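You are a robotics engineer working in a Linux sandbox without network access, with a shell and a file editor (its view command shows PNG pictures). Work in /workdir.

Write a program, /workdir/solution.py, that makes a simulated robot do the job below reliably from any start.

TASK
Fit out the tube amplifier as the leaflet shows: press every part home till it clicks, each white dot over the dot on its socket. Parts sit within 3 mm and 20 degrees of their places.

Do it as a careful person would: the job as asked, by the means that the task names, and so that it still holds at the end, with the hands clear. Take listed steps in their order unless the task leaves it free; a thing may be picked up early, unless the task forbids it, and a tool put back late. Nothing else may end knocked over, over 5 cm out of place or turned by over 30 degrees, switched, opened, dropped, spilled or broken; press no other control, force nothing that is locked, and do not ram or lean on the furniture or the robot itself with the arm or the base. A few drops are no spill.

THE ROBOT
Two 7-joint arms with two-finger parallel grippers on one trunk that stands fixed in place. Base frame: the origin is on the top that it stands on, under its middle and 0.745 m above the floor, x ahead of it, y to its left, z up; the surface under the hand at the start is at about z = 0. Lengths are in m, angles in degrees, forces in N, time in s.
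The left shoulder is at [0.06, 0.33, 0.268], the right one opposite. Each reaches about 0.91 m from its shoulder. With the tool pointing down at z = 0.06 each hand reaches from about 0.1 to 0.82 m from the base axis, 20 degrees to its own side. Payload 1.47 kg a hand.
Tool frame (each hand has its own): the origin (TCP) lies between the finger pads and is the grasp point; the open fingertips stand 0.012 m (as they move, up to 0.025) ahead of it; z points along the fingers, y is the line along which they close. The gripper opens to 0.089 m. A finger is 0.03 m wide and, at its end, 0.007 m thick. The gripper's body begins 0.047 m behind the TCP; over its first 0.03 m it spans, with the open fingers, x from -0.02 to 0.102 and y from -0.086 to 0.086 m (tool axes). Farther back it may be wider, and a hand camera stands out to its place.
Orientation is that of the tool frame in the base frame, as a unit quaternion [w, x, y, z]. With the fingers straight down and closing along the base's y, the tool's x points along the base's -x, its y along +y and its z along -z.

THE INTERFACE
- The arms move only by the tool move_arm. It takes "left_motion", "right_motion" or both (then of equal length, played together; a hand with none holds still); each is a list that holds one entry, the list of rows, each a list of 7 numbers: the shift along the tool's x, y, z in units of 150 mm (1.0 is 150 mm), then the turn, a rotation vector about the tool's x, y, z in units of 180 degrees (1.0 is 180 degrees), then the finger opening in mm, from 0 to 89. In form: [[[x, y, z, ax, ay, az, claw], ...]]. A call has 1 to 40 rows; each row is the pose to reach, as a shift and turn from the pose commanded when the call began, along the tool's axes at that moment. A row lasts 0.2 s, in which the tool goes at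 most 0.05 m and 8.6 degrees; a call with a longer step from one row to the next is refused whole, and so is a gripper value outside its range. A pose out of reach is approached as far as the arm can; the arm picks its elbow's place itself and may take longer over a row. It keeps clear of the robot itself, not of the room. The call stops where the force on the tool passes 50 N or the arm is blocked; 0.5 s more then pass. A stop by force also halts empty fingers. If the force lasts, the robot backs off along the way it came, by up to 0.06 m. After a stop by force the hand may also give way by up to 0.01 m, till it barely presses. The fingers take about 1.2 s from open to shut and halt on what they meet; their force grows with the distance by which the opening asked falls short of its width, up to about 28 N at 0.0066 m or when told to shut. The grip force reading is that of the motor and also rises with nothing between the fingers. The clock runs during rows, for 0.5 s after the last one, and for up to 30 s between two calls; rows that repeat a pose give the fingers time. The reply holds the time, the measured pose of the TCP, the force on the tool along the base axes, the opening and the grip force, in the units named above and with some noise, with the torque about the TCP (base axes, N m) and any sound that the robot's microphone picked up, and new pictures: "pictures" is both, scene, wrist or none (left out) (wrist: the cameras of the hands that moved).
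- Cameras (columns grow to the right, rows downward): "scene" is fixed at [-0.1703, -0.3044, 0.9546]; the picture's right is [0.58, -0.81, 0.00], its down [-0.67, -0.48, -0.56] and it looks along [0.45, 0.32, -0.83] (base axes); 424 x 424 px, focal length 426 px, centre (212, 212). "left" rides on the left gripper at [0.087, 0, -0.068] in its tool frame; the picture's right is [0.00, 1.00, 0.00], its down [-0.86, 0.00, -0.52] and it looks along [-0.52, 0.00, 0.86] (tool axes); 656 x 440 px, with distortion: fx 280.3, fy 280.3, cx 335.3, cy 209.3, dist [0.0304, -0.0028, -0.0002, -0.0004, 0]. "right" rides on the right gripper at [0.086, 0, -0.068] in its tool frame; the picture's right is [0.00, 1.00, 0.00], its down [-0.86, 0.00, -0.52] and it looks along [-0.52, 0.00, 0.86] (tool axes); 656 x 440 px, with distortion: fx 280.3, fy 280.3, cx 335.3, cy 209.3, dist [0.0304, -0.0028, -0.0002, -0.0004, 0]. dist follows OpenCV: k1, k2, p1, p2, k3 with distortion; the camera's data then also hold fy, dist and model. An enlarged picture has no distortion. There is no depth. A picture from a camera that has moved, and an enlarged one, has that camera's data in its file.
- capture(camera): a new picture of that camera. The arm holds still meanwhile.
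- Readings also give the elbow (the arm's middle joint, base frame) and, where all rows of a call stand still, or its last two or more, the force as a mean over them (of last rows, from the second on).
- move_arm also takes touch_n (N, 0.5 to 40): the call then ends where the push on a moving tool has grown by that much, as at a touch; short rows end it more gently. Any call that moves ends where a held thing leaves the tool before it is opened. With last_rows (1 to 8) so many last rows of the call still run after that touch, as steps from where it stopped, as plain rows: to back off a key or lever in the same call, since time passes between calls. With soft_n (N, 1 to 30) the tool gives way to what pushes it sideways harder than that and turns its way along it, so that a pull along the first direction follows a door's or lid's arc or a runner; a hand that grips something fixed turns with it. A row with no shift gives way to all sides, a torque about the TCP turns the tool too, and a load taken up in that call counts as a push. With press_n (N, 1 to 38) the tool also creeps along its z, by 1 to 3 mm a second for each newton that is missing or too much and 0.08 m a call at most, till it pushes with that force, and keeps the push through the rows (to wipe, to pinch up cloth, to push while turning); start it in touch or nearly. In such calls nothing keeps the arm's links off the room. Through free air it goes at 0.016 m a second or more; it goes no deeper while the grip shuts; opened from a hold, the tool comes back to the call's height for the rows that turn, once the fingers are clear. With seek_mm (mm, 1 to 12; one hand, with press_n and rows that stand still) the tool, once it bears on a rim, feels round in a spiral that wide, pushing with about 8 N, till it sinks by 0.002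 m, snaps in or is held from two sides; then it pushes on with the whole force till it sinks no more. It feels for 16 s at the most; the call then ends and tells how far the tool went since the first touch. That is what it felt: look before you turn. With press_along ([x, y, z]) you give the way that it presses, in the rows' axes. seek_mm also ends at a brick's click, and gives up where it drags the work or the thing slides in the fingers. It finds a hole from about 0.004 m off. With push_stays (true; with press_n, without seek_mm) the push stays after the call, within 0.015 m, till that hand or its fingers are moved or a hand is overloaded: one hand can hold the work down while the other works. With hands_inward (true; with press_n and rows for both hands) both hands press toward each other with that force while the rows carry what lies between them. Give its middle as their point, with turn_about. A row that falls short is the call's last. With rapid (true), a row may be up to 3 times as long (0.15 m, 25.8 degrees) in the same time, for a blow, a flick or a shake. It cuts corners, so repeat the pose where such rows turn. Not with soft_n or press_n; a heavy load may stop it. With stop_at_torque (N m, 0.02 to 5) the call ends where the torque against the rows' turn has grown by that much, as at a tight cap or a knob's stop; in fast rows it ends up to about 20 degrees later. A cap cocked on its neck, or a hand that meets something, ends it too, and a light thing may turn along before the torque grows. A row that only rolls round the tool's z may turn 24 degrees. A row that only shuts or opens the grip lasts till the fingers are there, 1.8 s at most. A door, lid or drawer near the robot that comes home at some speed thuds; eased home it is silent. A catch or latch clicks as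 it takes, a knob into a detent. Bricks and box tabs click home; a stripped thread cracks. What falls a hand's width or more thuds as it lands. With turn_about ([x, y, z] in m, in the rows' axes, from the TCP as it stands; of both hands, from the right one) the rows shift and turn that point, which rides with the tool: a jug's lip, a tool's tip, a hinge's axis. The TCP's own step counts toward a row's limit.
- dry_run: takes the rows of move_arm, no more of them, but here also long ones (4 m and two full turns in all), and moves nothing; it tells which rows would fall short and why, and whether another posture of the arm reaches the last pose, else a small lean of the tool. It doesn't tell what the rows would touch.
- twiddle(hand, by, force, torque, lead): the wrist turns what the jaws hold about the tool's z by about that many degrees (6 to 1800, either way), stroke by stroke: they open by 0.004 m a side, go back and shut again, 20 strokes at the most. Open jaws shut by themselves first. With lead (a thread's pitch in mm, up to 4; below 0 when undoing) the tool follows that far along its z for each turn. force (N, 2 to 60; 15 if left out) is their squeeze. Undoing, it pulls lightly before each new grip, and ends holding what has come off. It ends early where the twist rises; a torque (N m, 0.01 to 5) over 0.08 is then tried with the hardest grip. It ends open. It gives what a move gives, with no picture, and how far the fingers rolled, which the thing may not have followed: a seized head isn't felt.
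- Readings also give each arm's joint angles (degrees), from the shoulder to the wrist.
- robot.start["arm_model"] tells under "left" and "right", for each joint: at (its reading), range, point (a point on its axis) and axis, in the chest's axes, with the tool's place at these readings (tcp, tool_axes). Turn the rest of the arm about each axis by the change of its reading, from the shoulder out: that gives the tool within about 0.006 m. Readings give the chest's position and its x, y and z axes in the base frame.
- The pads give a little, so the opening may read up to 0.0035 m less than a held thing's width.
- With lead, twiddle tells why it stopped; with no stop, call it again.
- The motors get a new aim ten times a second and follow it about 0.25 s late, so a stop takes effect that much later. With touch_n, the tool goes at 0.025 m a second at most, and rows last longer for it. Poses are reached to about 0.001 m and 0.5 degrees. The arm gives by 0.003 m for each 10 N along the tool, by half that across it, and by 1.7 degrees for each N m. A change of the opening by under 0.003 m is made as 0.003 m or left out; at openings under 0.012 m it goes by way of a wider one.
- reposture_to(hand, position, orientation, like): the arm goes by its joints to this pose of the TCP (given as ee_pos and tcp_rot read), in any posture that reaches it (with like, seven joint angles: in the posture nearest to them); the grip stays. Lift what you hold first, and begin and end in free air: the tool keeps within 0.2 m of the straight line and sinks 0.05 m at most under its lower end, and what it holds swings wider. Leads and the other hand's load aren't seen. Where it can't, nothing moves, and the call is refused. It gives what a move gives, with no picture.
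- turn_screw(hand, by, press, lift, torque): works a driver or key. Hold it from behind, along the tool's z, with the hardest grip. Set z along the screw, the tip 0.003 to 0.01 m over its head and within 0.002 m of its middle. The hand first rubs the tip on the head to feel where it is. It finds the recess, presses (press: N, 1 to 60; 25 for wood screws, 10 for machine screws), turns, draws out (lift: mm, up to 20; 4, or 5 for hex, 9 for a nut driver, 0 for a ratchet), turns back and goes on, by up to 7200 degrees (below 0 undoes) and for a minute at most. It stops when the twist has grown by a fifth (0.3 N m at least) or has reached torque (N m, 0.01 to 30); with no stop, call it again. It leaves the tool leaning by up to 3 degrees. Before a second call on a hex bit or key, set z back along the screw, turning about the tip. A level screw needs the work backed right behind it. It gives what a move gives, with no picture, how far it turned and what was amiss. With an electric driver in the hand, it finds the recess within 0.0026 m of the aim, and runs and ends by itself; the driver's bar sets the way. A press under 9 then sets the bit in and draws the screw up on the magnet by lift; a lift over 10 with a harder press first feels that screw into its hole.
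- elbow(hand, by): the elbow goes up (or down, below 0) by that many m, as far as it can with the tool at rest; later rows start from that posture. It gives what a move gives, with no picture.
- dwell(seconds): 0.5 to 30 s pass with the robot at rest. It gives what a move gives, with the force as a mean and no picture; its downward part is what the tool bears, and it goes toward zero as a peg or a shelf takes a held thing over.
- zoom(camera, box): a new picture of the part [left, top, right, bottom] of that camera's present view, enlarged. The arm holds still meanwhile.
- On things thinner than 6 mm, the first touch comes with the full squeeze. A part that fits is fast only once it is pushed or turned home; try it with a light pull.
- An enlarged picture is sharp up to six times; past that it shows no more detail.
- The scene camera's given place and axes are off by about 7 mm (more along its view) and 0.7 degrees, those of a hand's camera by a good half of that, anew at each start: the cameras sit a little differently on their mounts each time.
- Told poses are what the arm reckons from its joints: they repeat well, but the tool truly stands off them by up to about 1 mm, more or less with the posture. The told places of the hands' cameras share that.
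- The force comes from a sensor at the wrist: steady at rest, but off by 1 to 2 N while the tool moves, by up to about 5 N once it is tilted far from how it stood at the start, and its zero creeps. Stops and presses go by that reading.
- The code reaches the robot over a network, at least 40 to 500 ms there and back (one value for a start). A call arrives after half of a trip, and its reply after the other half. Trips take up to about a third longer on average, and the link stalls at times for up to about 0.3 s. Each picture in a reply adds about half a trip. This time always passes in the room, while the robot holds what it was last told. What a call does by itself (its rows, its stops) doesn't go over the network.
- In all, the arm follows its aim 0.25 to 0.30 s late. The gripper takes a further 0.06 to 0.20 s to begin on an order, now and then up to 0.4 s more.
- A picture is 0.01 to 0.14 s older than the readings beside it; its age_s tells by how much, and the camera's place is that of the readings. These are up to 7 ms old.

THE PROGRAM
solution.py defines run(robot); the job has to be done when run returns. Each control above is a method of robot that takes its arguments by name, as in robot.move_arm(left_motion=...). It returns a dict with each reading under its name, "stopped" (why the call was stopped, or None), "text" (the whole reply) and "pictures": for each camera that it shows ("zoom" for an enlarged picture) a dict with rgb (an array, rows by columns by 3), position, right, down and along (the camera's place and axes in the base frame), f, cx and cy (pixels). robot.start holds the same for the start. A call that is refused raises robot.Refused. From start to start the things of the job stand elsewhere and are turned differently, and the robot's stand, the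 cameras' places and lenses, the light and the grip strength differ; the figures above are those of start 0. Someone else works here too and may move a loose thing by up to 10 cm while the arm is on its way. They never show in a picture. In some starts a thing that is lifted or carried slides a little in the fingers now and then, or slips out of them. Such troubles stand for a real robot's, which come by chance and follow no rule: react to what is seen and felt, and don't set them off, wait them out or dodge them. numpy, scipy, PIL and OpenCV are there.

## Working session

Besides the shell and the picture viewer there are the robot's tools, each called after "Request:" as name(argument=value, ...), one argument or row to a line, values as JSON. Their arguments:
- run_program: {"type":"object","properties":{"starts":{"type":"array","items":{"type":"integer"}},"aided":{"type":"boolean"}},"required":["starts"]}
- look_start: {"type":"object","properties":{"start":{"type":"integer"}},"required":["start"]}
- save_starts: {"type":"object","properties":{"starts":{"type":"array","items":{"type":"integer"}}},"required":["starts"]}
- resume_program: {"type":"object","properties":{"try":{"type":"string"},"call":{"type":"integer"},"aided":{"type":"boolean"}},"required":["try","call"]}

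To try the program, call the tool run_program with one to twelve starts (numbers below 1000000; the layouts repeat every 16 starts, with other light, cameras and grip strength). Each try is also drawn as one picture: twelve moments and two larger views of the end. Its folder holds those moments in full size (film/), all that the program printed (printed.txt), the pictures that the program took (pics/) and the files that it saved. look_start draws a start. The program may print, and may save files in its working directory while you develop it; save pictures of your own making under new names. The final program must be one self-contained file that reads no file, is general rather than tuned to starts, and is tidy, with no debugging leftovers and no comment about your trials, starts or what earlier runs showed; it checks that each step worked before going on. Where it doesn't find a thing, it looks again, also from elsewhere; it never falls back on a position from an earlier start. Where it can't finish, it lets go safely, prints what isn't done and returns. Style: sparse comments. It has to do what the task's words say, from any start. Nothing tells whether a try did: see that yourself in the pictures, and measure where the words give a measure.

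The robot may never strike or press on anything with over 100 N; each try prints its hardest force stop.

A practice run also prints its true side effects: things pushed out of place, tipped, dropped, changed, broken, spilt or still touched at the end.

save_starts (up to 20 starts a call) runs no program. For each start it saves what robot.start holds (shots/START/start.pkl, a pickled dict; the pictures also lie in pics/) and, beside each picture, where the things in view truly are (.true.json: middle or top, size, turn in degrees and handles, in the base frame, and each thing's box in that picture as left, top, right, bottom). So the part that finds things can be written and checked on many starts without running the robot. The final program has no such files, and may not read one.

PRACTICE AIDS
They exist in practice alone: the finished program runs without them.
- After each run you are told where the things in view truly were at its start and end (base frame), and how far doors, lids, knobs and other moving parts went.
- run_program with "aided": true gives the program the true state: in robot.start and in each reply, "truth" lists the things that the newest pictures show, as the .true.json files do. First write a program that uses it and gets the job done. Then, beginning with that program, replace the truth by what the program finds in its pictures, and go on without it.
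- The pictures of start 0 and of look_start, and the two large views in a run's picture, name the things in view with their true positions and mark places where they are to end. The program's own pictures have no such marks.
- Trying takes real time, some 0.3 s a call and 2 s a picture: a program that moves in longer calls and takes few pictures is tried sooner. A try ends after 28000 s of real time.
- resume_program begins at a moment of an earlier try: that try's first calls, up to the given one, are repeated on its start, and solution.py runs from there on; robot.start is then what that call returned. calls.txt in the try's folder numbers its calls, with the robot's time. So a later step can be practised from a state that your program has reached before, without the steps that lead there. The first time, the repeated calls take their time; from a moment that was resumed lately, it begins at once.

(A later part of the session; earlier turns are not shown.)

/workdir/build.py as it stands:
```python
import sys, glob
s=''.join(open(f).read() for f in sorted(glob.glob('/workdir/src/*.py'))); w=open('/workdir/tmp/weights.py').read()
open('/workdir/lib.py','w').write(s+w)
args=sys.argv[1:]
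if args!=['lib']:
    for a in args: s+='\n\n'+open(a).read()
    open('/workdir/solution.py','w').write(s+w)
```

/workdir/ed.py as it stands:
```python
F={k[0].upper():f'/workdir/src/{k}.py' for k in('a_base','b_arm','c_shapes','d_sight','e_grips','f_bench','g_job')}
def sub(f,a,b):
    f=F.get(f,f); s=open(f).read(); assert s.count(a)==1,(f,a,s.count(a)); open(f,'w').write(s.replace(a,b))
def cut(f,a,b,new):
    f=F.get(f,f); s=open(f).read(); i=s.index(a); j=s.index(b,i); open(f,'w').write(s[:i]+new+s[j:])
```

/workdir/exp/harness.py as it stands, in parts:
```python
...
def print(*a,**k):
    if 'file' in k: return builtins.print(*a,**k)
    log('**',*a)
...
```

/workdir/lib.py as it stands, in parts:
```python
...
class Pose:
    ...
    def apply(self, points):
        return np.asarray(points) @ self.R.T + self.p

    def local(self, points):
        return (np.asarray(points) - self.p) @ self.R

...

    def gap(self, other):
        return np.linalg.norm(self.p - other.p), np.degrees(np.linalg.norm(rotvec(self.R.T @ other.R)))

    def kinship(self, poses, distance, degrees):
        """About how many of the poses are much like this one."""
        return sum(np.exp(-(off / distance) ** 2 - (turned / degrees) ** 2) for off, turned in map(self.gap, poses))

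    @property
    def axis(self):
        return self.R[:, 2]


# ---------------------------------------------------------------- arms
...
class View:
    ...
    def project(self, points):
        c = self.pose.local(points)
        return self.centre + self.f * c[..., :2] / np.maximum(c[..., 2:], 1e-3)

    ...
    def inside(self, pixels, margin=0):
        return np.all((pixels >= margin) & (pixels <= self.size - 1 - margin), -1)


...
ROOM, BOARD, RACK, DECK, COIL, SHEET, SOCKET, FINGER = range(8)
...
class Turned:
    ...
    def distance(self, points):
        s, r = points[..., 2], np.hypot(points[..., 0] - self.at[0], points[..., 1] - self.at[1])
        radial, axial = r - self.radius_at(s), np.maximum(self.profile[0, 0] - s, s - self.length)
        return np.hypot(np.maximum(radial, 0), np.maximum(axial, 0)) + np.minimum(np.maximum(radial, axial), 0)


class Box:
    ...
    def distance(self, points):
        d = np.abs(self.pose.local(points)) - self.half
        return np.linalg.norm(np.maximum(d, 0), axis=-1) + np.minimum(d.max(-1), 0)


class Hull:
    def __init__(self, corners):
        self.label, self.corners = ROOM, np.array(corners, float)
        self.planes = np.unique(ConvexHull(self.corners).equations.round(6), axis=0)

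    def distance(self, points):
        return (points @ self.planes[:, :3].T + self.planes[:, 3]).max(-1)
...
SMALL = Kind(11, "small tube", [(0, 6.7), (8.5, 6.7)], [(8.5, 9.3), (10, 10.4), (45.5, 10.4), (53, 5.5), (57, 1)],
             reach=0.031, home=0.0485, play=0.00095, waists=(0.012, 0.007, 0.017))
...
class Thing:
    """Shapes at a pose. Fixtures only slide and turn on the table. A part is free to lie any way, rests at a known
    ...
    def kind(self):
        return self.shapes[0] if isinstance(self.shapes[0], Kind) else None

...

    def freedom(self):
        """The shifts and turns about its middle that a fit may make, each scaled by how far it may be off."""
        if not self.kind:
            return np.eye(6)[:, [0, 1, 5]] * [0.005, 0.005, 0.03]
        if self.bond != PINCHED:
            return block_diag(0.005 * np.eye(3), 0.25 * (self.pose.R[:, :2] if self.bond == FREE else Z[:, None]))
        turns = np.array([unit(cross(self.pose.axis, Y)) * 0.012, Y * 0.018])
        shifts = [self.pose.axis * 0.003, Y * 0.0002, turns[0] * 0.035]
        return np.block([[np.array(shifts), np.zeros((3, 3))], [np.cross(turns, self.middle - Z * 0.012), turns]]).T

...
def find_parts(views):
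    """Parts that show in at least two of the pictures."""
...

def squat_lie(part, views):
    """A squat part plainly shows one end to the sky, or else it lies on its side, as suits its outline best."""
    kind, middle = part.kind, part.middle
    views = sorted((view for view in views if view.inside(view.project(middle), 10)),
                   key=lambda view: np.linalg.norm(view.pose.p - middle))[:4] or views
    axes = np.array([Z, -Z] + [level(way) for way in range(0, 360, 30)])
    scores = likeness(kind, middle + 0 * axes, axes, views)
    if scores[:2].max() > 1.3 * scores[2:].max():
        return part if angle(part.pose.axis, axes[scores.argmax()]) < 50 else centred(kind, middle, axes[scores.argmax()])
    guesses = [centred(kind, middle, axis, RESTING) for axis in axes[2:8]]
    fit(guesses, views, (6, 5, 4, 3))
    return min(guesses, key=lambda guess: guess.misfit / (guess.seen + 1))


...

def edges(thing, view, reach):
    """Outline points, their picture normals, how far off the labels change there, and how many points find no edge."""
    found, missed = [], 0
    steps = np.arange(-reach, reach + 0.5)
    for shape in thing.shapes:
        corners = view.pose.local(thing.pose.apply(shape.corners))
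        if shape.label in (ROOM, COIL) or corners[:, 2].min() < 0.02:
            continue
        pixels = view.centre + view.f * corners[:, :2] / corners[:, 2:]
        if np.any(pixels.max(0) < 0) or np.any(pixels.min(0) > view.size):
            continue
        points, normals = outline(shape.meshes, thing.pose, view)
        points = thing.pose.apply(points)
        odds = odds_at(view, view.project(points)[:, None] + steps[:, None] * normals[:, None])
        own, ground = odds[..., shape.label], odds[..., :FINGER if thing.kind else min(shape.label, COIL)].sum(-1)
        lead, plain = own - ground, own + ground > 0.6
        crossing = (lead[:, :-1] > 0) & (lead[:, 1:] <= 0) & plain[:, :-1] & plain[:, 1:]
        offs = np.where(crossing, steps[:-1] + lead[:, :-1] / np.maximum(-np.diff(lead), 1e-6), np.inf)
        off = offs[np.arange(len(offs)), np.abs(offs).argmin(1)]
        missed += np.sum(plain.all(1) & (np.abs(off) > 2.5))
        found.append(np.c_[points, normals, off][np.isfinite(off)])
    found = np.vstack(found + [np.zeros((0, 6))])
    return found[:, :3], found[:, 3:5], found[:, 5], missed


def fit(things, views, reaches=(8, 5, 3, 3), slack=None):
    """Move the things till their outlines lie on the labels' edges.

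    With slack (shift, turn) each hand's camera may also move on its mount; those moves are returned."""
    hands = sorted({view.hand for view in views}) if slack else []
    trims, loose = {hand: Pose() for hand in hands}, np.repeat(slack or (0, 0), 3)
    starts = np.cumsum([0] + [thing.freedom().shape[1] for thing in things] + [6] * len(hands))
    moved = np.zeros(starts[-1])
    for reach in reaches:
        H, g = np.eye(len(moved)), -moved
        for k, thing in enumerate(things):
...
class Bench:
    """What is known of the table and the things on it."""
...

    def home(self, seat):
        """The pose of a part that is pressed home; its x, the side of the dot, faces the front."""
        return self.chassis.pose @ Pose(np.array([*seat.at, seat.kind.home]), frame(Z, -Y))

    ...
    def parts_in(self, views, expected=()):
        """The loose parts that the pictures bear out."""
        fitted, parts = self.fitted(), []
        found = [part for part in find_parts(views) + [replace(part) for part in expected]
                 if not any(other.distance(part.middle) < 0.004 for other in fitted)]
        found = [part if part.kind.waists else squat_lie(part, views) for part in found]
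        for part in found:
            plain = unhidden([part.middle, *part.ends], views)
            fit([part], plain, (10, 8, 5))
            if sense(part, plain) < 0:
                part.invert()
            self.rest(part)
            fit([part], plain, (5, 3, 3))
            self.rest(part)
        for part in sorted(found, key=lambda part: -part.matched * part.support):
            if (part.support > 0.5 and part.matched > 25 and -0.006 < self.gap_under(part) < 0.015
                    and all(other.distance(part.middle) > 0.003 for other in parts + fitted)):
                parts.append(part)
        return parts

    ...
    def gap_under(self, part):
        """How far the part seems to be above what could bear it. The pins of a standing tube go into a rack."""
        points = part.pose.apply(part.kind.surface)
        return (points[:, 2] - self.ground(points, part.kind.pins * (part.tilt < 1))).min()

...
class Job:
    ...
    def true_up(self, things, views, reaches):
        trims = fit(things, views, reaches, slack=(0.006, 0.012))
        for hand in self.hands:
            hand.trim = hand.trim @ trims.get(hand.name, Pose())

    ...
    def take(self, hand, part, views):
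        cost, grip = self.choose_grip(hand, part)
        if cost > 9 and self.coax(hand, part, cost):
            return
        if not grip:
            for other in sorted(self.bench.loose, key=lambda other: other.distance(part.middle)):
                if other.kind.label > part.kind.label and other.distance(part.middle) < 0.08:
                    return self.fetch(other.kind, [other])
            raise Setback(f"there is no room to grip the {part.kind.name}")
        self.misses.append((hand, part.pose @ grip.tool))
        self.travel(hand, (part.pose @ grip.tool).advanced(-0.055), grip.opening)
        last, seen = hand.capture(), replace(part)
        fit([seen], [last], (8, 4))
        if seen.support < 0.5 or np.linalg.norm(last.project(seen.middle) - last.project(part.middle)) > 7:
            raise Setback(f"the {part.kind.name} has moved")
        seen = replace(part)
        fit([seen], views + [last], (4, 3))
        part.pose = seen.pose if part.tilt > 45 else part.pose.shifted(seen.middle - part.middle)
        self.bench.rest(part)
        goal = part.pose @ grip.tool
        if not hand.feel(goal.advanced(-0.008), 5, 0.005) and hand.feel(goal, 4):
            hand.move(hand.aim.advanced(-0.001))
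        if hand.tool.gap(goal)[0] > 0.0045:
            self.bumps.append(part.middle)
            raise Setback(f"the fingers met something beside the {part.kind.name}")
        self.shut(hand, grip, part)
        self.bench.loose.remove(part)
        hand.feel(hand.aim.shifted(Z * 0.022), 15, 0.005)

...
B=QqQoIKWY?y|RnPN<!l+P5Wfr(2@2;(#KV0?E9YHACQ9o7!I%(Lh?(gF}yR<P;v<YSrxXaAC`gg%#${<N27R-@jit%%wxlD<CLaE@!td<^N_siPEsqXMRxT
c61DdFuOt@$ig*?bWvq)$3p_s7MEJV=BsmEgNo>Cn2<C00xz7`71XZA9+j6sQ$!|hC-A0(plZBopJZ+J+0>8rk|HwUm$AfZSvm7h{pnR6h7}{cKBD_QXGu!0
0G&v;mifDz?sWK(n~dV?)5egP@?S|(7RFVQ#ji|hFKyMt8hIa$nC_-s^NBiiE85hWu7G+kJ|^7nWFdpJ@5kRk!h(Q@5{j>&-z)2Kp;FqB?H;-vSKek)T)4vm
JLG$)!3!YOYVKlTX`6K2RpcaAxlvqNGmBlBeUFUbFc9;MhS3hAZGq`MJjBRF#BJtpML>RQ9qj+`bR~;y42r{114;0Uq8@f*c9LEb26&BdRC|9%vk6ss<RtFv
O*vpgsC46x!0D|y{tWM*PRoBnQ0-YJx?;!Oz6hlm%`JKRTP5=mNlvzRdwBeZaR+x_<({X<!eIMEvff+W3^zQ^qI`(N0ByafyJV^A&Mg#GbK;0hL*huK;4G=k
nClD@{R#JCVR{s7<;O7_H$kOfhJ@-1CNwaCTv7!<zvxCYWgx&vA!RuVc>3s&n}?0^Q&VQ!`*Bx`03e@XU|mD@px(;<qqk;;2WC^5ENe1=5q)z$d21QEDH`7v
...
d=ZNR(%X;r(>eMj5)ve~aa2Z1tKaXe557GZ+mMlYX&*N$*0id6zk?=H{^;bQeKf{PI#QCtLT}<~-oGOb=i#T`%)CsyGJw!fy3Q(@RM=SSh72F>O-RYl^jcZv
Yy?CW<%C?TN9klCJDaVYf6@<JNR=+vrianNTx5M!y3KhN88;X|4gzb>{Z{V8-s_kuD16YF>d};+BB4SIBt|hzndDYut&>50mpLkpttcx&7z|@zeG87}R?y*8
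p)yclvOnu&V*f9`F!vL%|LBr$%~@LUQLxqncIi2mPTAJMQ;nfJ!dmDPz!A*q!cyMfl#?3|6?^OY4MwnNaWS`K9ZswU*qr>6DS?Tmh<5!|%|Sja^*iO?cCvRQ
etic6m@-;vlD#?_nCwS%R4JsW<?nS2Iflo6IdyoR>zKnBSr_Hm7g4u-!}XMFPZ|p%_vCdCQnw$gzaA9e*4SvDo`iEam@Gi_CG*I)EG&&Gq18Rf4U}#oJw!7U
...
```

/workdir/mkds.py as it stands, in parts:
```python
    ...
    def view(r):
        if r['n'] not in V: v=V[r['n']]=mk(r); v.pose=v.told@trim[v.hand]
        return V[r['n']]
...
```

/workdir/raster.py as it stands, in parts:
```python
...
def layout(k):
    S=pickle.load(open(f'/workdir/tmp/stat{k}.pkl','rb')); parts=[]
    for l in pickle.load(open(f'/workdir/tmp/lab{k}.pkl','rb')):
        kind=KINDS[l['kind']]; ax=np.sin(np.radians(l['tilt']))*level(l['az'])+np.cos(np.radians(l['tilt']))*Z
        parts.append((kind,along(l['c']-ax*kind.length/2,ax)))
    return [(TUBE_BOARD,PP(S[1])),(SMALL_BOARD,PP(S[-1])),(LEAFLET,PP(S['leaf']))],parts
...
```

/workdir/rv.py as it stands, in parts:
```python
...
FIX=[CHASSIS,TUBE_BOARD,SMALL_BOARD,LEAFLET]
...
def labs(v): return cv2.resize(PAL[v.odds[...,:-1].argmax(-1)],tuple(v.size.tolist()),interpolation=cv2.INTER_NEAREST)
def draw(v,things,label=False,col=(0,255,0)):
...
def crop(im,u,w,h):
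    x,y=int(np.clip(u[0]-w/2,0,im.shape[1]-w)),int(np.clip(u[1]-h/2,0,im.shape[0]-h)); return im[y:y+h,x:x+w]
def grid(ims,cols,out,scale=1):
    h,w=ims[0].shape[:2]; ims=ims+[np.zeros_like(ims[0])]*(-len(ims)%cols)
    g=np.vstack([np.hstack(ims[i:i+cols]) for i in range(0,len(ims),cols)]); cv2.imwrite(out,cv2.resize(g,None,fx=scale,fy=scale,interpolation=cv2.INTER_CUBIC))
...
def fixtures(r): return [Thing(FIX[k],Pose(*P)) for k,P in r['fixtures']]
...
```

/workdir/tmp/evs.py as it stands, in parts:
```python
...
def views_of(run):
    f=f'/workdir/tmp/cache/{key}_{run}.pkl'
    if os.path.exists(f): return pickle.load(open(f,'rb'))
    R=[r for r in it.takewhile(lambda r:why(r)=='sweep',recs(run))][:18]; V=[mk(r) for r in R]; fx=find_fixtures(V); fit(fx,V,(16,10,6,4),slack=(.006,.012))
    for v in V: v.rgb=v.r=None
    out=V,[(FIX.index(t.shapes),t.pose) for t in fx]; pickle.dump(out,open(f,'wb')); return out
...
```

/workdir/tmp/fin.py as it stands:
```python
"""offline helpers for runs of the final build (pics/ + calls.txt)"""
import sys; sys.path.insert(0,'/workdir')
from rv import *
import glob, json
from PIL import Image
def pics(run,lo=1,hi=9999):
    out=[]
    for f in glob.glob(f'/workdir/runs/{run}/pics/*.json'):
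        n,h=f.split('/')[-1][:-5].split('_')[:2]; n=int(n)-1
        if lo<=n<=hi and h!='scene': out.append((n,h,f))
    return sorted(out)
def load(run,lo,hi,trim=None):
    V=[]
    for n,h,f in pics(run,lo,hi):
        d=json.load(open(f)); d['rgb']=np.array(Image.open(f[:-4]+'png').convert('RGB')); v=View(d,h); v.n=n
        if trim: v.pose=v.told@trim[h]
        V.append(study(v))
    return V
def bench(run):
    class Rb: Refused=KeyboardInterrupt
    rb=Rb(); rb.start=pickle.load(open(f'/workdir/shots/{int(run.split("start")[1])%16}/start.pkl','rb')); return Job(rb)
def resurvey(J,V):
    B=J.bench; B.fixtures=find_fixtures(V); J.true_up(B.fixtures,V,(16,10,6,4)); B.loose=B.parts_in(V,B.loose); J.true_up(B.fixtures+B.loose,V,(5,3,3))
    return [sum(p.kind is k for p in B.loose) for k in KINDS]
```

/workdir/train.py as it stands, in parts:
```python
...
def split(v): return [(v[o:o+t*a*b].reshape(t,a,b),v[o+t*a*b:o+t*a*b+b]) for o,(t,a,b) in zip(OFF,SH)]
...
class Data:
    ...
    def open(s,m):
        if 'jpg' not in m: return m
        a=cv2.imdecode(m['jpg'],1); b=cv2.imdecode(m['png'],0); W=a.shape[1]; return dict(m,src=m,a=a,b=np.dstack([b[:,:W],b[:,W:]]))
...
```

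```bash
cd /workdir; export OMP_NUM_THREADS=1; cat > tmp/t190.py <<'E'
from fin import *
run='039_start190'; J=bench(run); P=pics(run,1,120)
V=load(run,1,86); V=V[:18]; print(resurvey(J,V)); B=J.bench
c=np.array([.343,.167,.016]); ims=[]
for v in V:
    u=v.project(c)
    if v.inside(u,5):
        sp=[(int(s.odds.argmax()),round(s.worth,2)) for s in v.spots if np.linalg.norm(s.middle-u)<25]; print(v.n,u,sp)
        ims+=[crop(draw(v,[]),u,140,110),crop(labs(v),u,140,110)]
grid(ims,8,'tmp/o.png',1.4)
for p in find_parts(V):
    if np.linalg.norm(p.middle-c)<.06: print('cand',p.kind.name,p.middle*1000,p.tilt); fit([p],V,(10,8,5)); fit([p],V,(5,3,3)); print(p.middle*1000,p.tilt,p.support,p.matched,B.gap_under(p))
for n,h,f in pics(run,480,540): print(n,h,np.array(json.load(open(f))['position'])*1000,end=';')
E
python3 tmp/t190.py
```

```text
[1, 4, 1, 3, 3, 3, 1]
3 [530.2 431.9] []
5 [585.2 369.7] [(2, 1.0)]
7 [491.2 280. ] [(2, 1.0)]
10 [315.8 233.8] [(2, 1.0)]
12 [230.  280.2] [(2, 1.0)]
14 [263.3 286.2] []
17 [258.3 125.1] [(2, 1.0)]
22 [558.4 353.4] [(2, 1.0)]
33 [ 81.7 226.2] []
35 [242.5  72.6] [(2, 1.0)]
cand capacitor [341.7 168.7  13.3] 81.12329946819857
[341.9 168.4  16. ] 90.55101562248358 0.47689075630252103 227 -0.0003317202815012986
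484 left [321.3 162.7 255.9];485 right [406.5 -90.1 384. ];494 left [320.8 214.1 297.2];497 left [320.8 214.1 297.2];499 left [320.8 214.2 297.2];501 left [320.8 214.2 297.2];503 left [320.8 214.1 297.2];505 left [320.8 214.2 297.2];509 right [453.5  89.8 322.1];511 right [409.3 -77.7 321.7];
```

View /workdir/tmp/o.png

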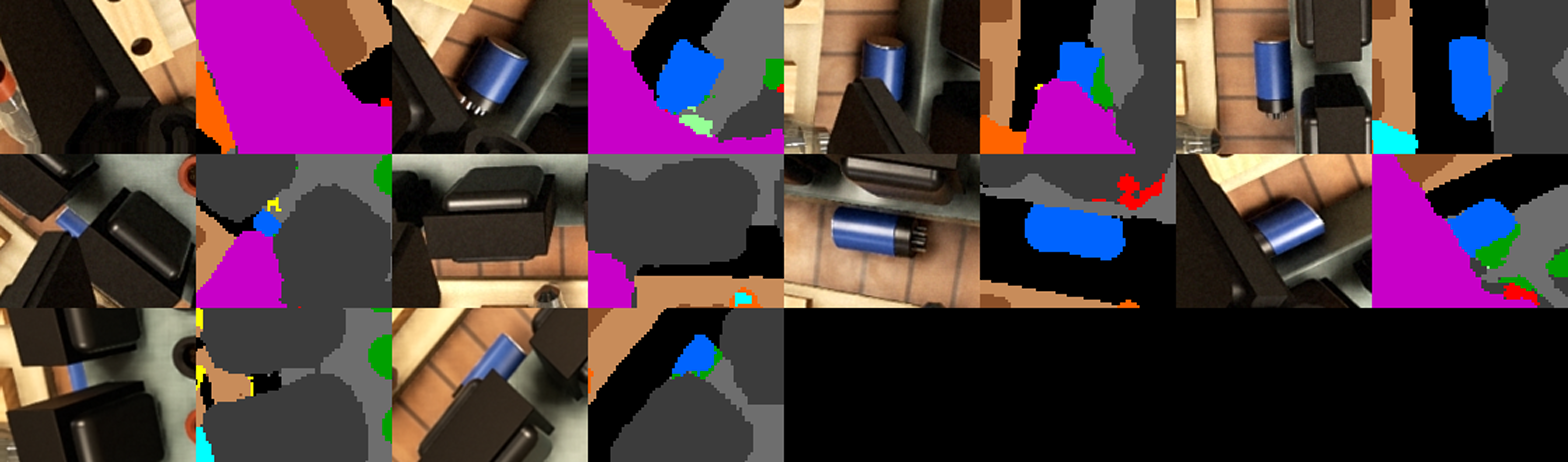

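```bash
cd /workdir; export OMP_NUM_THREADS=1; cat > tmp/svy.py <<'E'
"""list the sweeps of a final-build run: (first picture, last picture)"""
from fin import *
def sweeps(run):
    P=pics(run); pos=[np.array(json.load(open(f))['position']) for _,_,f in P]; down=[json.load(open(f))['along'][2] for _,_,f in P]
    out=[]; i=0
    while i<len(P):
        j=i
        while j<len(P) and min(abs(pos[j][2]-h) for h in(.35,.31,.39))<.004 and abs(down[j]+.978)<.004: j+=1
        if j-i>=8: out.append((P[i][0],P[j-1][0],j-i))
        i=max(j,i+1)
    return out
if __name__=='__main__':
    for s in sys.argv[2:]: print(s,sweeps(sys.argv[1]+'_start'+s))
E
python3 tmp/svy.py 039 180 181 182 183 184 185 186 187 188 189 190 191
```

```text
180 [(3, 45, 18), (411, 446, 17), (543, 578, 17), (597, 636, 17)]
181 [(3, 45, 18), (586, 623, 18), (958, 992, 17)]
182 [(3, 44, 18)]
183 [(3, 45, 18), (542, 575, 16)]
184 [(3, 92, 36), (735, 769, 17)]
185 [(3, 45, 18), (70, 111, 18)]
186 [(3, 45, 18), (437, 473, 17)]
187 [(3, 45, 18)]
188 [(3, 45, 18)]
189 [(3, 45, 18)]
190 [(3, 90, 36), (541, 802, 120)]
191 [(3, 45, 18), (932, 969, 18), (1129, 1163, 17)]
```

```bash
cd /workdir; export OMP_NUM_THREADS=1; cat > tmp/t180.py <<'E'
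from fin import *
run=sys.argv[1]; ims=[]
for n0 in map(int,sys.argv[2:]):
    for n,h,f in pics(run,1,n0-1)[-4:]:
        im=cv2.imread(f[:-4]+'png'); cv2.putText(im,f'{n} {h}',(10,40),0,1.3,(0,255,0),3); ims.append(im)
grid(ims,4,'tmp/o.png',.55)
E
python3 tmp/t180.py 039_start180 411 543 597; sed -n '395,412p;530,545p;585,598p' runs/039_start180/calls.txt | awk '{printf "%s:%s:%s ",$1,$2,substr($4,1,4)}'
```

```text
395:645.0:capt 396:647.7:repo 397:648.0:capt 398:650.2:repo 399:650.5:capt 400:652.9:repo 401:653.1:capt 402:667.4:repo 403:668.4:move 404:668.6:capt 405:673.2:repo 406:674.2:move 407:674.5:capt 408:676.5:move 409:679.6:repo 410:681.2:move 411:683.0:move 412:683.2:capt 530:882.1:capt 531:883.4:move 532:888.1:repo 533:888.4:capt 534:891.9:repo 535:893.5:move 536:895.3:move 537:895.6:capt 538:898.8:move 539:900.8:move 540:902.4:move 541:904.4:move 542:906.8:move 543:907.8:move 544:909.2:repo 545:911.4:repo 585:968.8:capt 586:970.0:move 587:973.2:repo 588:973.5:capt 589:978.5:repo 590:980.7:move 591:982.5:move 592:982.7:capt 593:986.0:move 594:988.0:move 595:989.6:move 596:991.6:move 597:994.5:move 598:998.0:repo 
```

View /workdir/tmp/o.png

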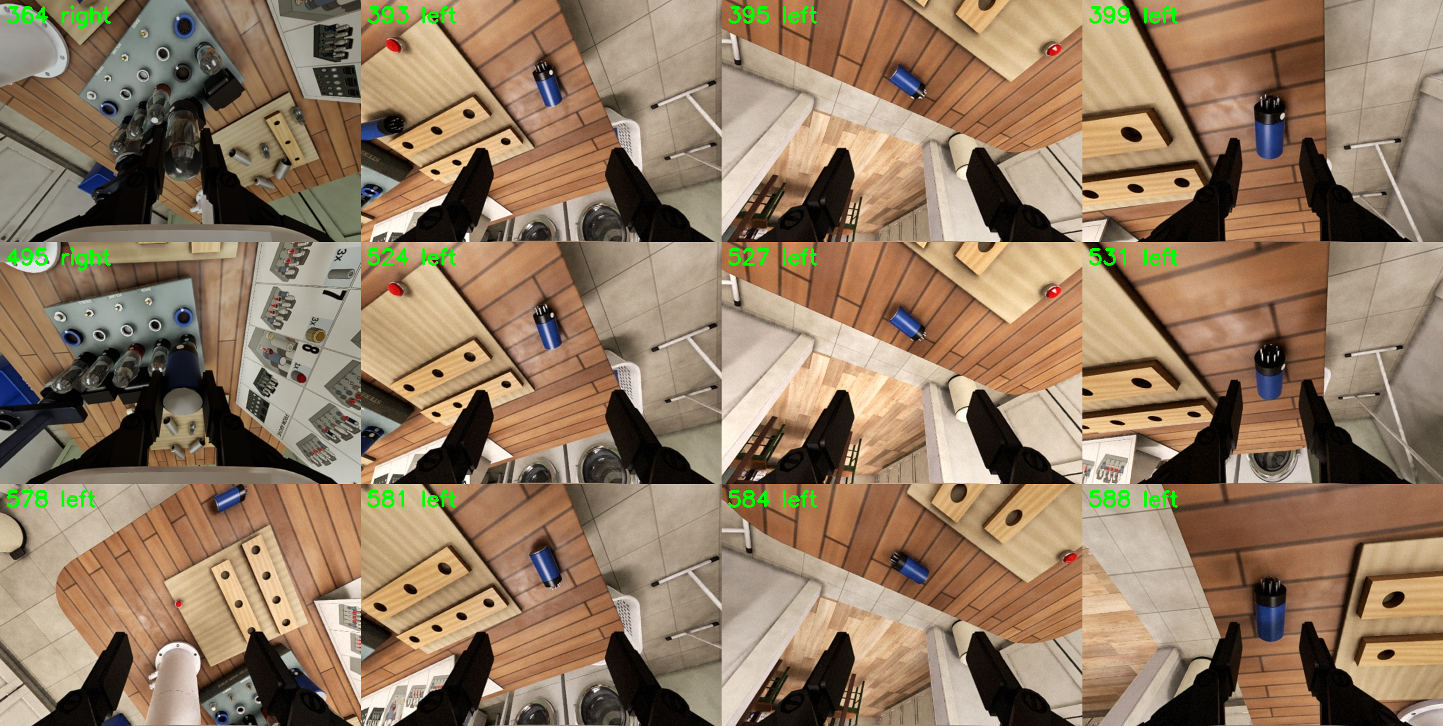

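```bash
cd /workdir; grep -h "slipped" runs/03[0-8]*/log.txt | sed 's/.*the \(.*\) slipped.*/\1/' | sort | uniq -c; for f in $(grep -l "slipped" runs/03[0-8]*/log.txt); do echo "== $f"; grep -B5 "slipped" $f | grep -v "recheck\|before\|refind" | cut -c1-210; done | head -120
```

```text
      5 capacitor
      4 knob
      4 power tube
      1 rectifier tube
      1 shield
      1 small tube
      1 {held.kind.name}
== runs/030_start84/log.txt
[1174 1637s]     width 24.8 force [0.  0.8 0.3]
[1175 1638s] press_home right
[1178 1645s]     heard: thud
[1178 1645s]    STOPPED stopped (right hand): the held thing left the tool; the commanded pose is now the measured one
[1179 1646s]     travel right [308. -40. 248.] goal [201. 207. 108.] [ 0.  0. -1.] q [ 50. -18.   0. 132.  -1.  66. -50.]
[1179 1646s] ** Setback: the knob slipped out of the fingers
== runs/030_start94/log.txt
[352 498s] pass_over left
[353 501s]     heard: thud
[353 501s]    STOPPED stopped in row 7 (left hand): the held thing left the tool; the commanded pose is now the measured one
[354 502s]     short left [575. 423. 211.] goal [575. 423. 211.] turn 0 q [array([ -13.,   11.,    2.,  106.,    1.,   64., -110.]), array([-38., -21.,  -2., 119.,  -0.,  82., -44.])] F [-0.1 -0.1  0.7]
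[354 502s]     travel left [575. 423. 211.] goal [320.  54. 263.] [-0.  -0.7 -0.7] q [ -13.   11.    2.  106.    1.   64. -110.]
[354 502s] ** Setback: the power tube slipped out of the fingers
== runs/034_start129/log.txt
[170 253s]     width 32.0 force [0.  0.1 0.9]
[172 256s] pass_over left
[174 260s]     heard: thud
[174 260s]    STOPPED stopped (left hand): the held thing left the tool; the commanded pose is now the measured one
[175 261s]     travel left [518. 225. 288.] goal [320.  54. 263.] [-0.  -0.7 -0.7] q [ -5.  -2.   8. 112.  23.  72.  81.]
[175 261s] ** Setback: the power tube slipped out of the fingers
== runs/034_start131/log.txt
[393 560s]     width 32.8 force [0.1 0.  0.5]
[394 562s] pass_over right
[395 563s]    STOPPED stopped in row 4 (right hand): the held thing left the tool; the commanded pose is now the measured one
[396 564s]     short right [296. 281. 165.] goal [296. 281. 218.] turn 0 q [array([-26.,  -9.,  -2., 108.,  -0.,  81.,  45.]), array([ 70.,  34.,   0.,  81.,  -3.,  58., 106.])] F [-0.1 -0.2  0.2]
[396 564s]     travel right [296. 281. 165.] goal [ 343. -568.  340.] [-0. -0. -1.] q [ 70.  34.   0.  81.  -3.  58. 106.]
[396 564s] ** Setback: the capacitor slipped out of the fingers
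== runs/034_start132/log.txt
[767 1163s]     width 32.7 force [0.3 0.7 0.9]
[769 1166s]    STOPPED stopped in row 5 (right hand): the held thing left the tool; the commanded pose is now the measured one
[770 1168s]     short right [ 299. -278.  224.] goal [ 299. -279.  255.] turn 0 q [array([-40., -21.,  -0., 120.,  -0.,  82.,  90.]), array([ 14., -48.,  -1., 156.,  -1.,  72., -72.])] F [0.4 0.7 0.5]
[770 1168s]     travel right [ 299. -278.  224.] goal [320.  11. 284.] [ 0.   0.7 -0.7] q [ 14. -48.  -1. 156.  -1.  72. -72.]
[770 1168s] ** Setback: the capacitor slipped out of the fingers
== runs/034_start135/log.txt
[1323 2496s]     width 24.1 force [ 0.1 -0.3  0.3]
[1324 2498s] insert left
[1326 2503s]     heard: thud
[1326 2503s]    STOPPED stopped (left hand): the held thing left the tool; the commanded pose is now the measured one
[1327 2505s]     travel left [460.  75. 282.] goal [344. 568. 340.] [-0. -0. -1.] q [ 19.  -1.  14. 109.   0.  72. 116.]
[1327 2505s] ** Setback: the knob slipped out of the fingers
== runs/034_start143/log.txt
[989 1502s]     width 24.7 force [ 0.  -0.3 -0.3]
[990 1504s] insert left
[992 1508s]     heard: thud
[992 1508s]    STOPPED stopped (left hand): the held thing left the tool; the commanded pose is now the measured one
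[993 1509s]     travel left [ 326. -269.  241.] goal [343. 568. 340.] [-0. -0. -1.] q [ 67.  40.  -2.  59.   1.  81. 135.]
[993 1509s] ** Setback: the knob slipped out of the fingers
== runs/037_start145/log.txt
[636 930s] take right [461.  -4.  12.] 
[642 942s]     grip right waist cost 3.0 lean 22 w 20.8 open 31 F [-0.3  0.2 -0.3]
[643 943s]     width 20.9 force [ 0.1 -0.3  0.4]
[644 945s]    STOPPED stopped in row 6 (right hand): the held thing left the tool; the commanded pose is now the measured one
[645 946s] ** Setback: the small tube slipped out of the fingers
== runs/037_start146/log.txt
[51 74s]     width 32.4 force [0.  0.3 0.1]
[52 76s] pass_over left
[53 78s]    STOPPED stopped in row 6 (left hand): the held thing left the tool; the commanded pose is now the measured one
[54 78s]     short left [513. 255. 196.] goal [513. 255. 216.] turn 0 q [array([  11.,    5.,    0.,  116.,   -5.,   66., -101.]), array([-38., -21.,  -2., 120.,  -1.,  82.,   1.])] F [ 0.   0.1 -0.3]
[54 78s]     travel left [513. 255. 196.] goal [320.  56. 265.] [-0.  -0.7 -0.7] q [  11.    5.    0.  116.   -5.   66. -101.]
[54 78s] ** Setback: the rectifier tube slipped out of the fingers
--
[757 1101s] set_down left
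[758 1103s]     heard: thud
[758 1103s]    STOPPED stopped in row 7 (left hand): the held thing left the tool; the commanded pose is now the measured one
[759 1104s]     short left [570. 210. 212.] goal [570. 210. 211.] turn 0 q [array([ 3., 21.,  1., 92., 20., 81., 51.]), array([ -40.,  -21.,   -0.,  120.,   -0.,   82., -135.])] F [ 0.3 -0.2 -0.4]
[759 1104s]     travel left [570. 210. 212.] goal [291. 180.  66.] [-0.3  0.  -0.9] q [ 3. 21.  1. 92. 20. 81. 51.]
[759 1104s] ** Setback: the capacitor slipped out of the fingers
--
[1505 2133s]     width 24.7 force [ 0.  -0.2 -0.2]
[1506 2135s] insert left
[1508 2139s]     heard: thud
[1508 2139s]    STOPPED stopped (left hand): the held thing left the tool; the commanded pose is now the measured one
[1509 2140s]     travel left [489. 136. 255.] goal [344. 568. 340.] [-0. -0. -1.] q [ 23.  -1.   1. 114.   0.  67. -27.]
[1509 2140s] ** Setback: the knob slipped out of the fingers
== runs/037_start148/log.txt
[969 1520s]     width 27.6 force [ 0.6  0.8 -0.2]
[970 1522s] pass_over left
[971 1524s]    STOPPED stopped in row 5 (left hand): the held thing left the tool; the commanded pose is now the measured one
[972 1524s]     short left [ 326. -290.  184.] goal [ 325. -291.  214.] turn 0 q [array([ 69.,  40.,  -1.,  68.,  -5.,  67., 122.]), array([-40., -21.,   0., 119.,   0.,  82., 135.])] F [ 0.8  0.6 -0.2]
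[972 1524s]     travel left [ 326. -290.  184.] goal [320.  59. 262.] [-0.  -0.7 -0.7] q [ 69.  40.  -1.  68.  -5.  67. 122.]
[972 1524s] ** Setback: the shield slipped out of the fingers
== runs/037_start157/log.txt
[256 337s]     width 32.5 force [ 0.9 -0.3  0.5]
[257 339s] pass_over left
[258 341s]    STOPPED stopped in row 5 (left hand): the held thing left the tool; the commanded pose is now the measured one
[259 342s]     short left [577. 414. 174.] goal [577. 413. 214.] turn 0 q [array([ -14.,   16.,    1.,  106.,   11.,   62., -114.]), array([-40., -21.,  -0., 120.,   0.,  82., 135.])] F [ 0.7 -0.4  0.3]
[259 342s]     travel left [577. 414. 174.] goal [320.  53. 268.] [-0.  -0.5 -0.8] q [ -14.   16.    1.  106.   11.   62. -114.]
[259 342s] ** Setback: the power tube slipped out of the fingers
--
[531 716s]     width 32.8 force [ 0.6 -1.   0.6]
[532 718s] pass_over left
[534 722s]     heard: thud
[534 722s]    STOPPED stopped (left hand): the held thing left the tool; the commanded pose is now the measured one
[535 723s]     travel left [420. 341. 231.] goal [320.  54. 268.] [-0.  -0.7 -0.7] q [-10.  -9.  -1. 126.  15.  79.  12.]
[535 723s] ** Setback: the capacitor slipped out of the fingers
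== runs/038_start170/log.txt
[502 693s] take left [329. 342.  26.] 
[508 704s]     grip left waist cost 1.1 lean 0 w 32.0 open 48 F [ 0.1 -0.4 -0.1]
[509 705s]     width 32.4 force [-0.3 -0.4  0.3]
[511 707s]    STOPPED stopped in row 1 (left hand): the held thing left the tool; the commanded pose is now the measured one
[511 707s] ** Setback: the capacitor slipped out of the fingers
== runs/038_start179/log.txt
    return _arrive(self,reply,goal)
  File "solution.py", line 289, in arrive
    self.check_hold()
    ~~~~~~~~~~~~~~~^^
  File "solution.py", line 296, in check_hold
    raise Moved(f"the {held.kind.name} slipped out of the fingers")
<run_path>.Moved: the power tube slipped out of the fingers
```

```bash
cd /workdir; export OMP_NUM_THREADS=1; cat tmp/evs.py; cat > tmp/t184.py <<'E'
from fin import *
run='039_start184'; J=bench(run)
V=load(run,1,92); print(resurvey(J,V[:18])); B=J.bench
for p in B.loose:
    if p.kind is SMALL: print((p.middle*1000).round(),p.support)
c=np.array([.273,-.159,.011]); ims=[]; V=V[:18]
for v in V:
    u=v.project(c)
    if v.inside(u,5):
        sp=[(int(s.odds.argmax()),round(s.worth,2)) for s in v.spots if np.linalg.norm(s.middle-u)<25]; print(v.n,u,sp)
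        ims+=[crop(draw(v,[]),u,140,110),crop(labs(v),u,140,110)]
grid(ims,8,'tmp/o.png',1.4)
for p in find_parts(V):
    if np.linalg.norm(p.middle-c)<.06: print('cand',p.kind.name,p.middle*1000,p.tilt); fit([p],V,(10,8,5)); fit([p],V,(5,3,3)); print(p.middle*1000,p.tilt,p.support,p.matched,B.gap_under(p))
E
python3 tmp/t184.py
```

```text
"""python3 tmp/evs.py RUNGLOB : first survey against the layout's labels"""
import sys; sys.path.insert(0,'/workdir'); sys.path.insert(0,'/workdir/tmp')
from rv import *
from raster import layout
import glob,os,time,zlib,itertools as it
os.makedirs('/workdir/tmp/cache',exist_ok=True); tot=np.zeros(4,int); key=zlib.crc32(lib.WEIGHTS.encode())
def views_of(run):
    f=f'/workdir/tmp/cache/{key}_{run}.pkl'
    if os.path.exists(f): return pickle.load(open(f,'rb'))
    R=[r for r in it.takewhile(lambda r:why(r)=='sweep',recs(run))][:18]; V=[mk(r) for r in R]; fx=find_fixtures(V); fit(fx,V,(16,10,6,4),slack=(.006,.012))
    for v in V: v.rgb=v.r=None
    out=V,[(FIX.index(t.shapes),t.pose) for t in fx]; pickle.dump(out,open(f,'wb')); return out
if __name__=='__main__':
  for d in sorted(glob.glob('/workdir/runs/'+sys.argv[1])):
    run=d.split('/')[-1]; n=int(run.split('start')[-1]); V,fx=views_of(run); B=Bench([]); B.fixtures=[Thing(FIX[k],P) for k,P in fx]
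    t=time.process_time(); P=B.parts_in(V); fit(B.fixtures+P,V,(5,3,3),slack=(.006,.012)); [B.rest(p) for p in P]; out=[]; used=[]
    for k,Q in layout(n%16)[1]:
        c=Q.apply(Z*k.length/2); p=min(P,key=lambda p:np.linalg.norm(p.middle-c))
        if np.linalg.norm(p.middle-c)>.02 or p.kind is not k: out.append(f'MISS {k.name} {(c*1000).round()}'); tot[0]+=1; continue
        used.append(p); a=angle(p.pose.axis,Q.axis); e=1000*np.linalg.norm(p.middle-c)
        if a>150: tot[3]+=1; a=180-a
        if e>6 or a>15: out.append(f'{k.name} e{e:.0f} a{a:.0f} t{angle(Q.axis,Z):.0f}/{p.tilt:.0f}'); tot[1]+=1
    for p in P:
        if p not in used: out.append(f'EXTRA {p.kind.name} {(p.middle*1000).round()} {p.support:.2f}'); tot[2]+=1
    if out: print(run[-3:],n%16,'%.0fs'%(time.process_time()-t),'; '.join(out),flush=True)
  print('miss, off, extra, flipped',tot)
[1, 3, 2, 3, 3, 3, 1]
[ 253. -341.   19.] 0.9433333333333334
[ 341. -351.   18.] 0.9629629629629629
[ 273. -158.    7.] 0.49469964664310956
10 [562.9 277.9] []
12 [459.8 127.3] [(3, 1.0)]
28 [111.3 403.6] []
31 [182.8 321.2] []
33 [348.4 279.4] [(3, 1.0)]
35 [391.9 303.6] []
38 [351.3 273.1] [(3, 1.0)]
40 [351.6 126.6] [(3, 1.0)]
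43 [157.6  49.7] [(3, 1.0)]
45 [164.  369.1] []
cand small tube [ 272.5 -158.8    7.6] 69.22436361191545
[ 272.6 -158.1    7.2] 93.18876808826872 0.48936170212765956 138 -0.004112657882825282
```

View /workdir/tmp/o.png

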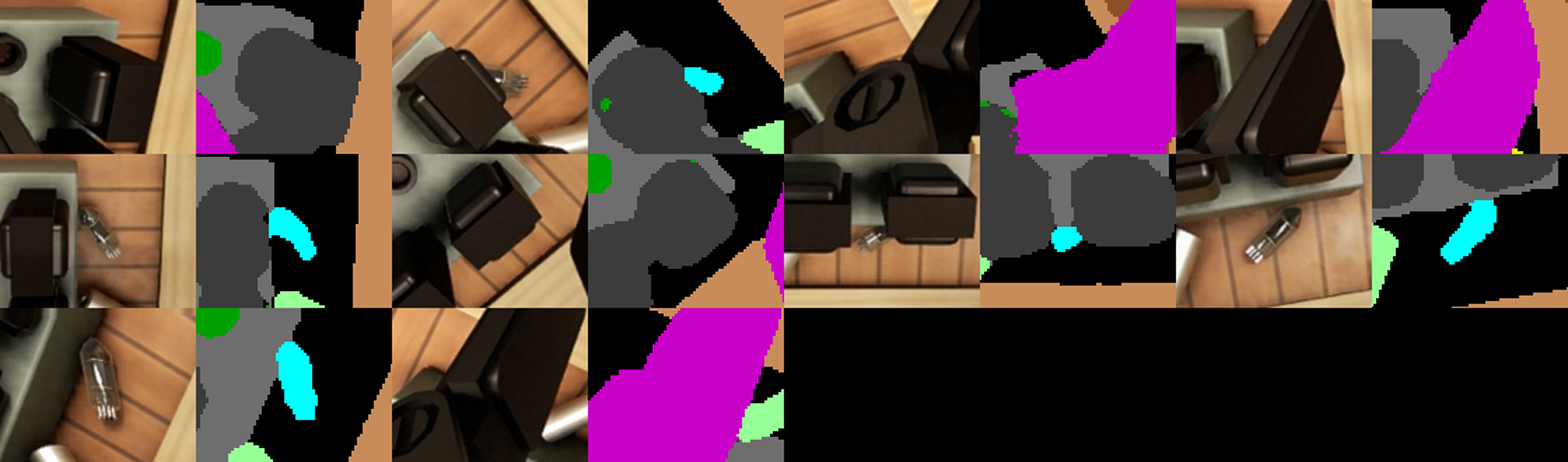

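```bash
cd /workdir; export OMP_NUM_THREADS=1; (time python3 tmp/evs.py '03[478]_start*') 2>&1 | tail -22; python3 - <<'E'
from ed import *
sub('C','''        return np.linalg.norm(np.maximum(d, 0), axis=-1) + np.minimum(d.max(-1), 0)

''','''        return np.linalg.norm(np.maximum(d, 0), axis=-1) + np.minimum(d.max(-1), 0)

    def hides(self, points, eye):
        eye = self.pose.local(eye)
        sights = self.pose.local(points) - eye + 1e-12
        enters, leaves = np.sort([(side * (self.half + 0.002) - eye) / sights for side in (-1, 1)], 0)
        return enters.max(-1) < np.minimum(leaves.min(-1), 1)

''')
sub('D','''    def freedom(self):''','''    def hides(self, points, eye):
        points, eye = self.pose.local(points), self.pose.local(eye)
        return np.any([shape.hides(points, eye) for shape in self.shapes if shape.label in (DECK, COIL, SHEET)], 0)

    def freedom(self):''')
sub('D','def edges(thing, view, reach):','def edges(thing, view, reach, screens):')
sub('D','''        points = thing.pose.apply(points)
        odds =''','''        points = thing.pose.apply(points)
        for screen in screens if thing.kind else ():
            shown = ~screen.hides(points, view.pose.p)
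            points, normals = points[shown], normals[shown]
        odds =''')
sub('D','''def fit(things, views, reaches=(8, 5, 3, 3), slack=None):
    """Move the things till their outlines lie on the labels' edges.
''','''def fit(things, views, reaches, screens=(), slack=None):
    """Move the things till their outlines, where no screen hides them, lie on the labels' edges.
''')
sub('D','edges(thing, view, reach)\n','edges(thing, view, reach, screens)\n')
sub('D','def squat_lie(part, views):','def squat_lie(part, views, screens):')
sub('D','fit(guesses, views, (6, 5, 4, 3))','fit(guesses, views, (6, 5, 4, 3), screens)')
sub('F','''    def home(self, seat):''','''    @property
    def screens(self):
        return self.fixtures[:1] + self.fixtures[3:]

    def home(self, seat):''')
sub('F','squat_lie(part, views) for','squat_lie(part, views, self.screens) for')
sub('F','fit([part], plain, (10, 8, 5))','fit([part], plain, (10, 8, 5), self.screens)')
sub('F','fit([part], plain, (5, 3, 3))','fit([part], plain, (5, 3, 3), self.screens)')
sub('G','fit(things, views, reaches, slack=','fit(things, views, reaches, self.bench.screens, slack=')
sub('G','fit([seen], [last], (8, 4))','fit([seen], [last], (8, 4), self.bench.screens)')
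sub('G','fit([seen], views + [last], (4, 3))','fit([seen], views + [last], (4, 3), self.bench.screens)')
sub('tmp/evs.py','fit(B.fixtures+P,V,(5,3,3),slack','fit(B.fixtures+P,V,(5,3,3),B.screens,slack')
E
grep -n "fit(" src/*.py | grep -v "def fit" | cut -c1-150; python3 build.py lib; (time python3 tmp/evs.py '03[478]_start*') 2>&1 | tail -22
```

```text
128 0 2s pilot jewel e3 a22 t0/22
139 11 2s pilot jewel e3 a21 t0/21
144 0 2s pilot jewel e3 a23 t0/23
148 4 2s pilot jewel e3 a21 t0/21
149 5 2s knob e4 a90 t0/90
156 12 2s pilot jewel e6 a57 t0/57
158 14 2s MISS capacitor [343. 167.  16.]
164 4 2s pilot jewel e3 a21 t0/21
miss, off, extra, flipped [1 7 0 3]

real	2m7.126s
user	2m5.583s
sys	0m1.302s
src/d_sight.py:243:    fit(guesses, views, (6, 5, 4, 3), screens)
src/d_sight.py:357:    fit(things, views, (14, 8, 5))
src/d_sight.py:371:    fit([slid], views, (10, 8))
src/d_sight.py:374:        fit([guess], [copy.copy(view) for view in views], (8, 5, 3), slack=(0.0006, 0.0015))
src/d_sight.py:378:    fit([found], views, (5, 3, 3), slack=(0.0006, 0.0015))
src/f_bench.py:64:            fit([part], plain, (10, 8, 5), self.screens)
src/f_bench.py:68:            fit([part], plain, (5, 3, 3), self.screens)
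src/g_job.py:116:        trims = fit(things, views, reaches, self.bench.screens, slack=(0.006, 0.012))
src/g_job.py:151:            fit([seen], views, (9, 5, 3, 3))
src/g_job.py:219:        fit([seen], [last], (8, 4), self.bench.screens)
src/g_job.py:223:        fit([seen], views + [last], (4, 3), self.bench.screens)
128 0 2s pilot jewel e3 a22 t0/22
139 11 2s pilot jewel e3 a21 t0/21
144 0 2s pilot jewel e3 a24 t0/24
148 4 3s pilot jewel e3 a21 t0/21
149 5 3s knob e4 a90 t0/90
156 12 2s pilot jewel e6 a57 t0/57
164 4 2s pilot jewel e3 a21 t0/21
miss, off, extra, flipped [0 7 0 3]

real	1m29.796s
user	1m28.793s
sys	0m0.759s
```

```bash
cd /workdir; export OMP_NUM_THREADS=1; cat > tmp/sup.py <<'E'
from evs import *
T=[];Fa=[]
for d in sorted(glob.glob('/workdir/runs/'+sys.argv[1])):
    run=d.split('/')[-1]; n=int(run.split('start')[-1]); V,fx=views_of(run); B=Bench([]); B.fixtures=[Thing(FIX[k],P) for k,P in fx]
    C=[]; _f=lib.find_parts; _s=lib.squat_lie; _r=B.rest
    B.rest=lambda p:(C.append(p) if p not in C else 0,_r(p))
    P=B.parts_in(V); L=[(k,Q.apply(Z*k.length/2)) for k,Q in layout(n%16)[1]]
    for p in C:
        ok=any(k is p.kind and np.linalg.norm(c-p.middle)<.02 for k,c in L)
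        if p in P: T.append((round(float(p.support),2),int(p.matched),n,p.kind.name))
        elif all(o.distance(p.middle)>.003 for o in P): Fa.append((round(float(p.support),2),int(p.matched),n,p.kind.name,ok,round(1000*B.gap_under(p)),(p.middle*1000).round().tolist()))
print(sorted(T)[:15]); print(len(Fa)); print(*sorted(Fa)[::-1][:20],sep='\n')
E
python3 tmp/sup.py '03[478]_start*'
```

```text
[(0.62, 125, 158, 'capacitor'), (0.66, 171, 161, 'power tube'), (0.66, 272, 132, 'capacitor'), (0.67, 230, 158, 'power tube'), (0.69, 222, 157, 'power tube'), (0.72, 154, 162, 'small tube'), (0.72, 188, 129, 'power tube'), (0.72, 250, 151, 'power tube'), (0.73, 194, 153, 'power tube'), (0.73, 219, 170, 'power tube'), (0.74, 271, 136, 'power tube'), (0.74, 348, 163, 'power tube'), (0.75, 141, 158, 'power tube'), (0.75, 175, 146, 'small tube'), (0.75, 183, 137, 'power tube')]
115
(0.89, 8, 145, 'knob', False, 95, [567.0, 206.0, 108.0])
(0.83, 5, 144, 'knob', False, 97, [565.0, 242.0, 112.0])
(0.83, 5, 136, 'knob', False, 100, [514.0, 2.0, 109.0])
(0.8, 8, 172, 'knob', False, 98, [518.0, 151.0, 106.0])
(0.76, 32, 164, 'knob', False, 100, [514.0, 153.0, 112.0])
(0.75, 18, 130, 'knob', False, 114, [33.0, -471.0, 126.0])
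(0.75, 3, 170, 'knob', False, 99, [513.0, 57.0, 107.0])
(0.75, 3, 139, 'knob', False, 101, [521.0, 162.0, 110.0])
(0.71, 5, 132, 'knob', False, 100, [513.0, 154.0, 109.0])
(0.67, 2, 160, 'knob', False, 96, [565.0, 236.0, 108.0])
(0.67, 2, 156, 'knob', False, 103, [523.0, 149.0, 111.0])
(0.67, 2, 148, 'knob', False, 101, [515.0, 154.0, 110.0])
(0.62, 18, 168, 'shield', False, -22, [468.0, -236.0, 5.0])
(0.5, 19, 163, 'knob', False, 22, [-59.0, 406.0, 35.0])
(0.47, 7, 140, 'knob', False, 103, [520.0, 152.0, 111.0])
(0.46, 6, 155, 'shield', False, -52, [476.0, -48.0, -23.0])
(0.42, 25, 175, 'knob', False, -41, [-130.0, -536.0, -29.0])
(0.41, 142, 163, 'shield', False, 0, [296.0, -225.0, 42.0])
(0.38, 106, 149, 'power tube', False, 0, [301.0, 330.0, 51.0])
(0.38, 20, 146, 'knob', False, -45, [-133.0, -530.0, -32.0])
```

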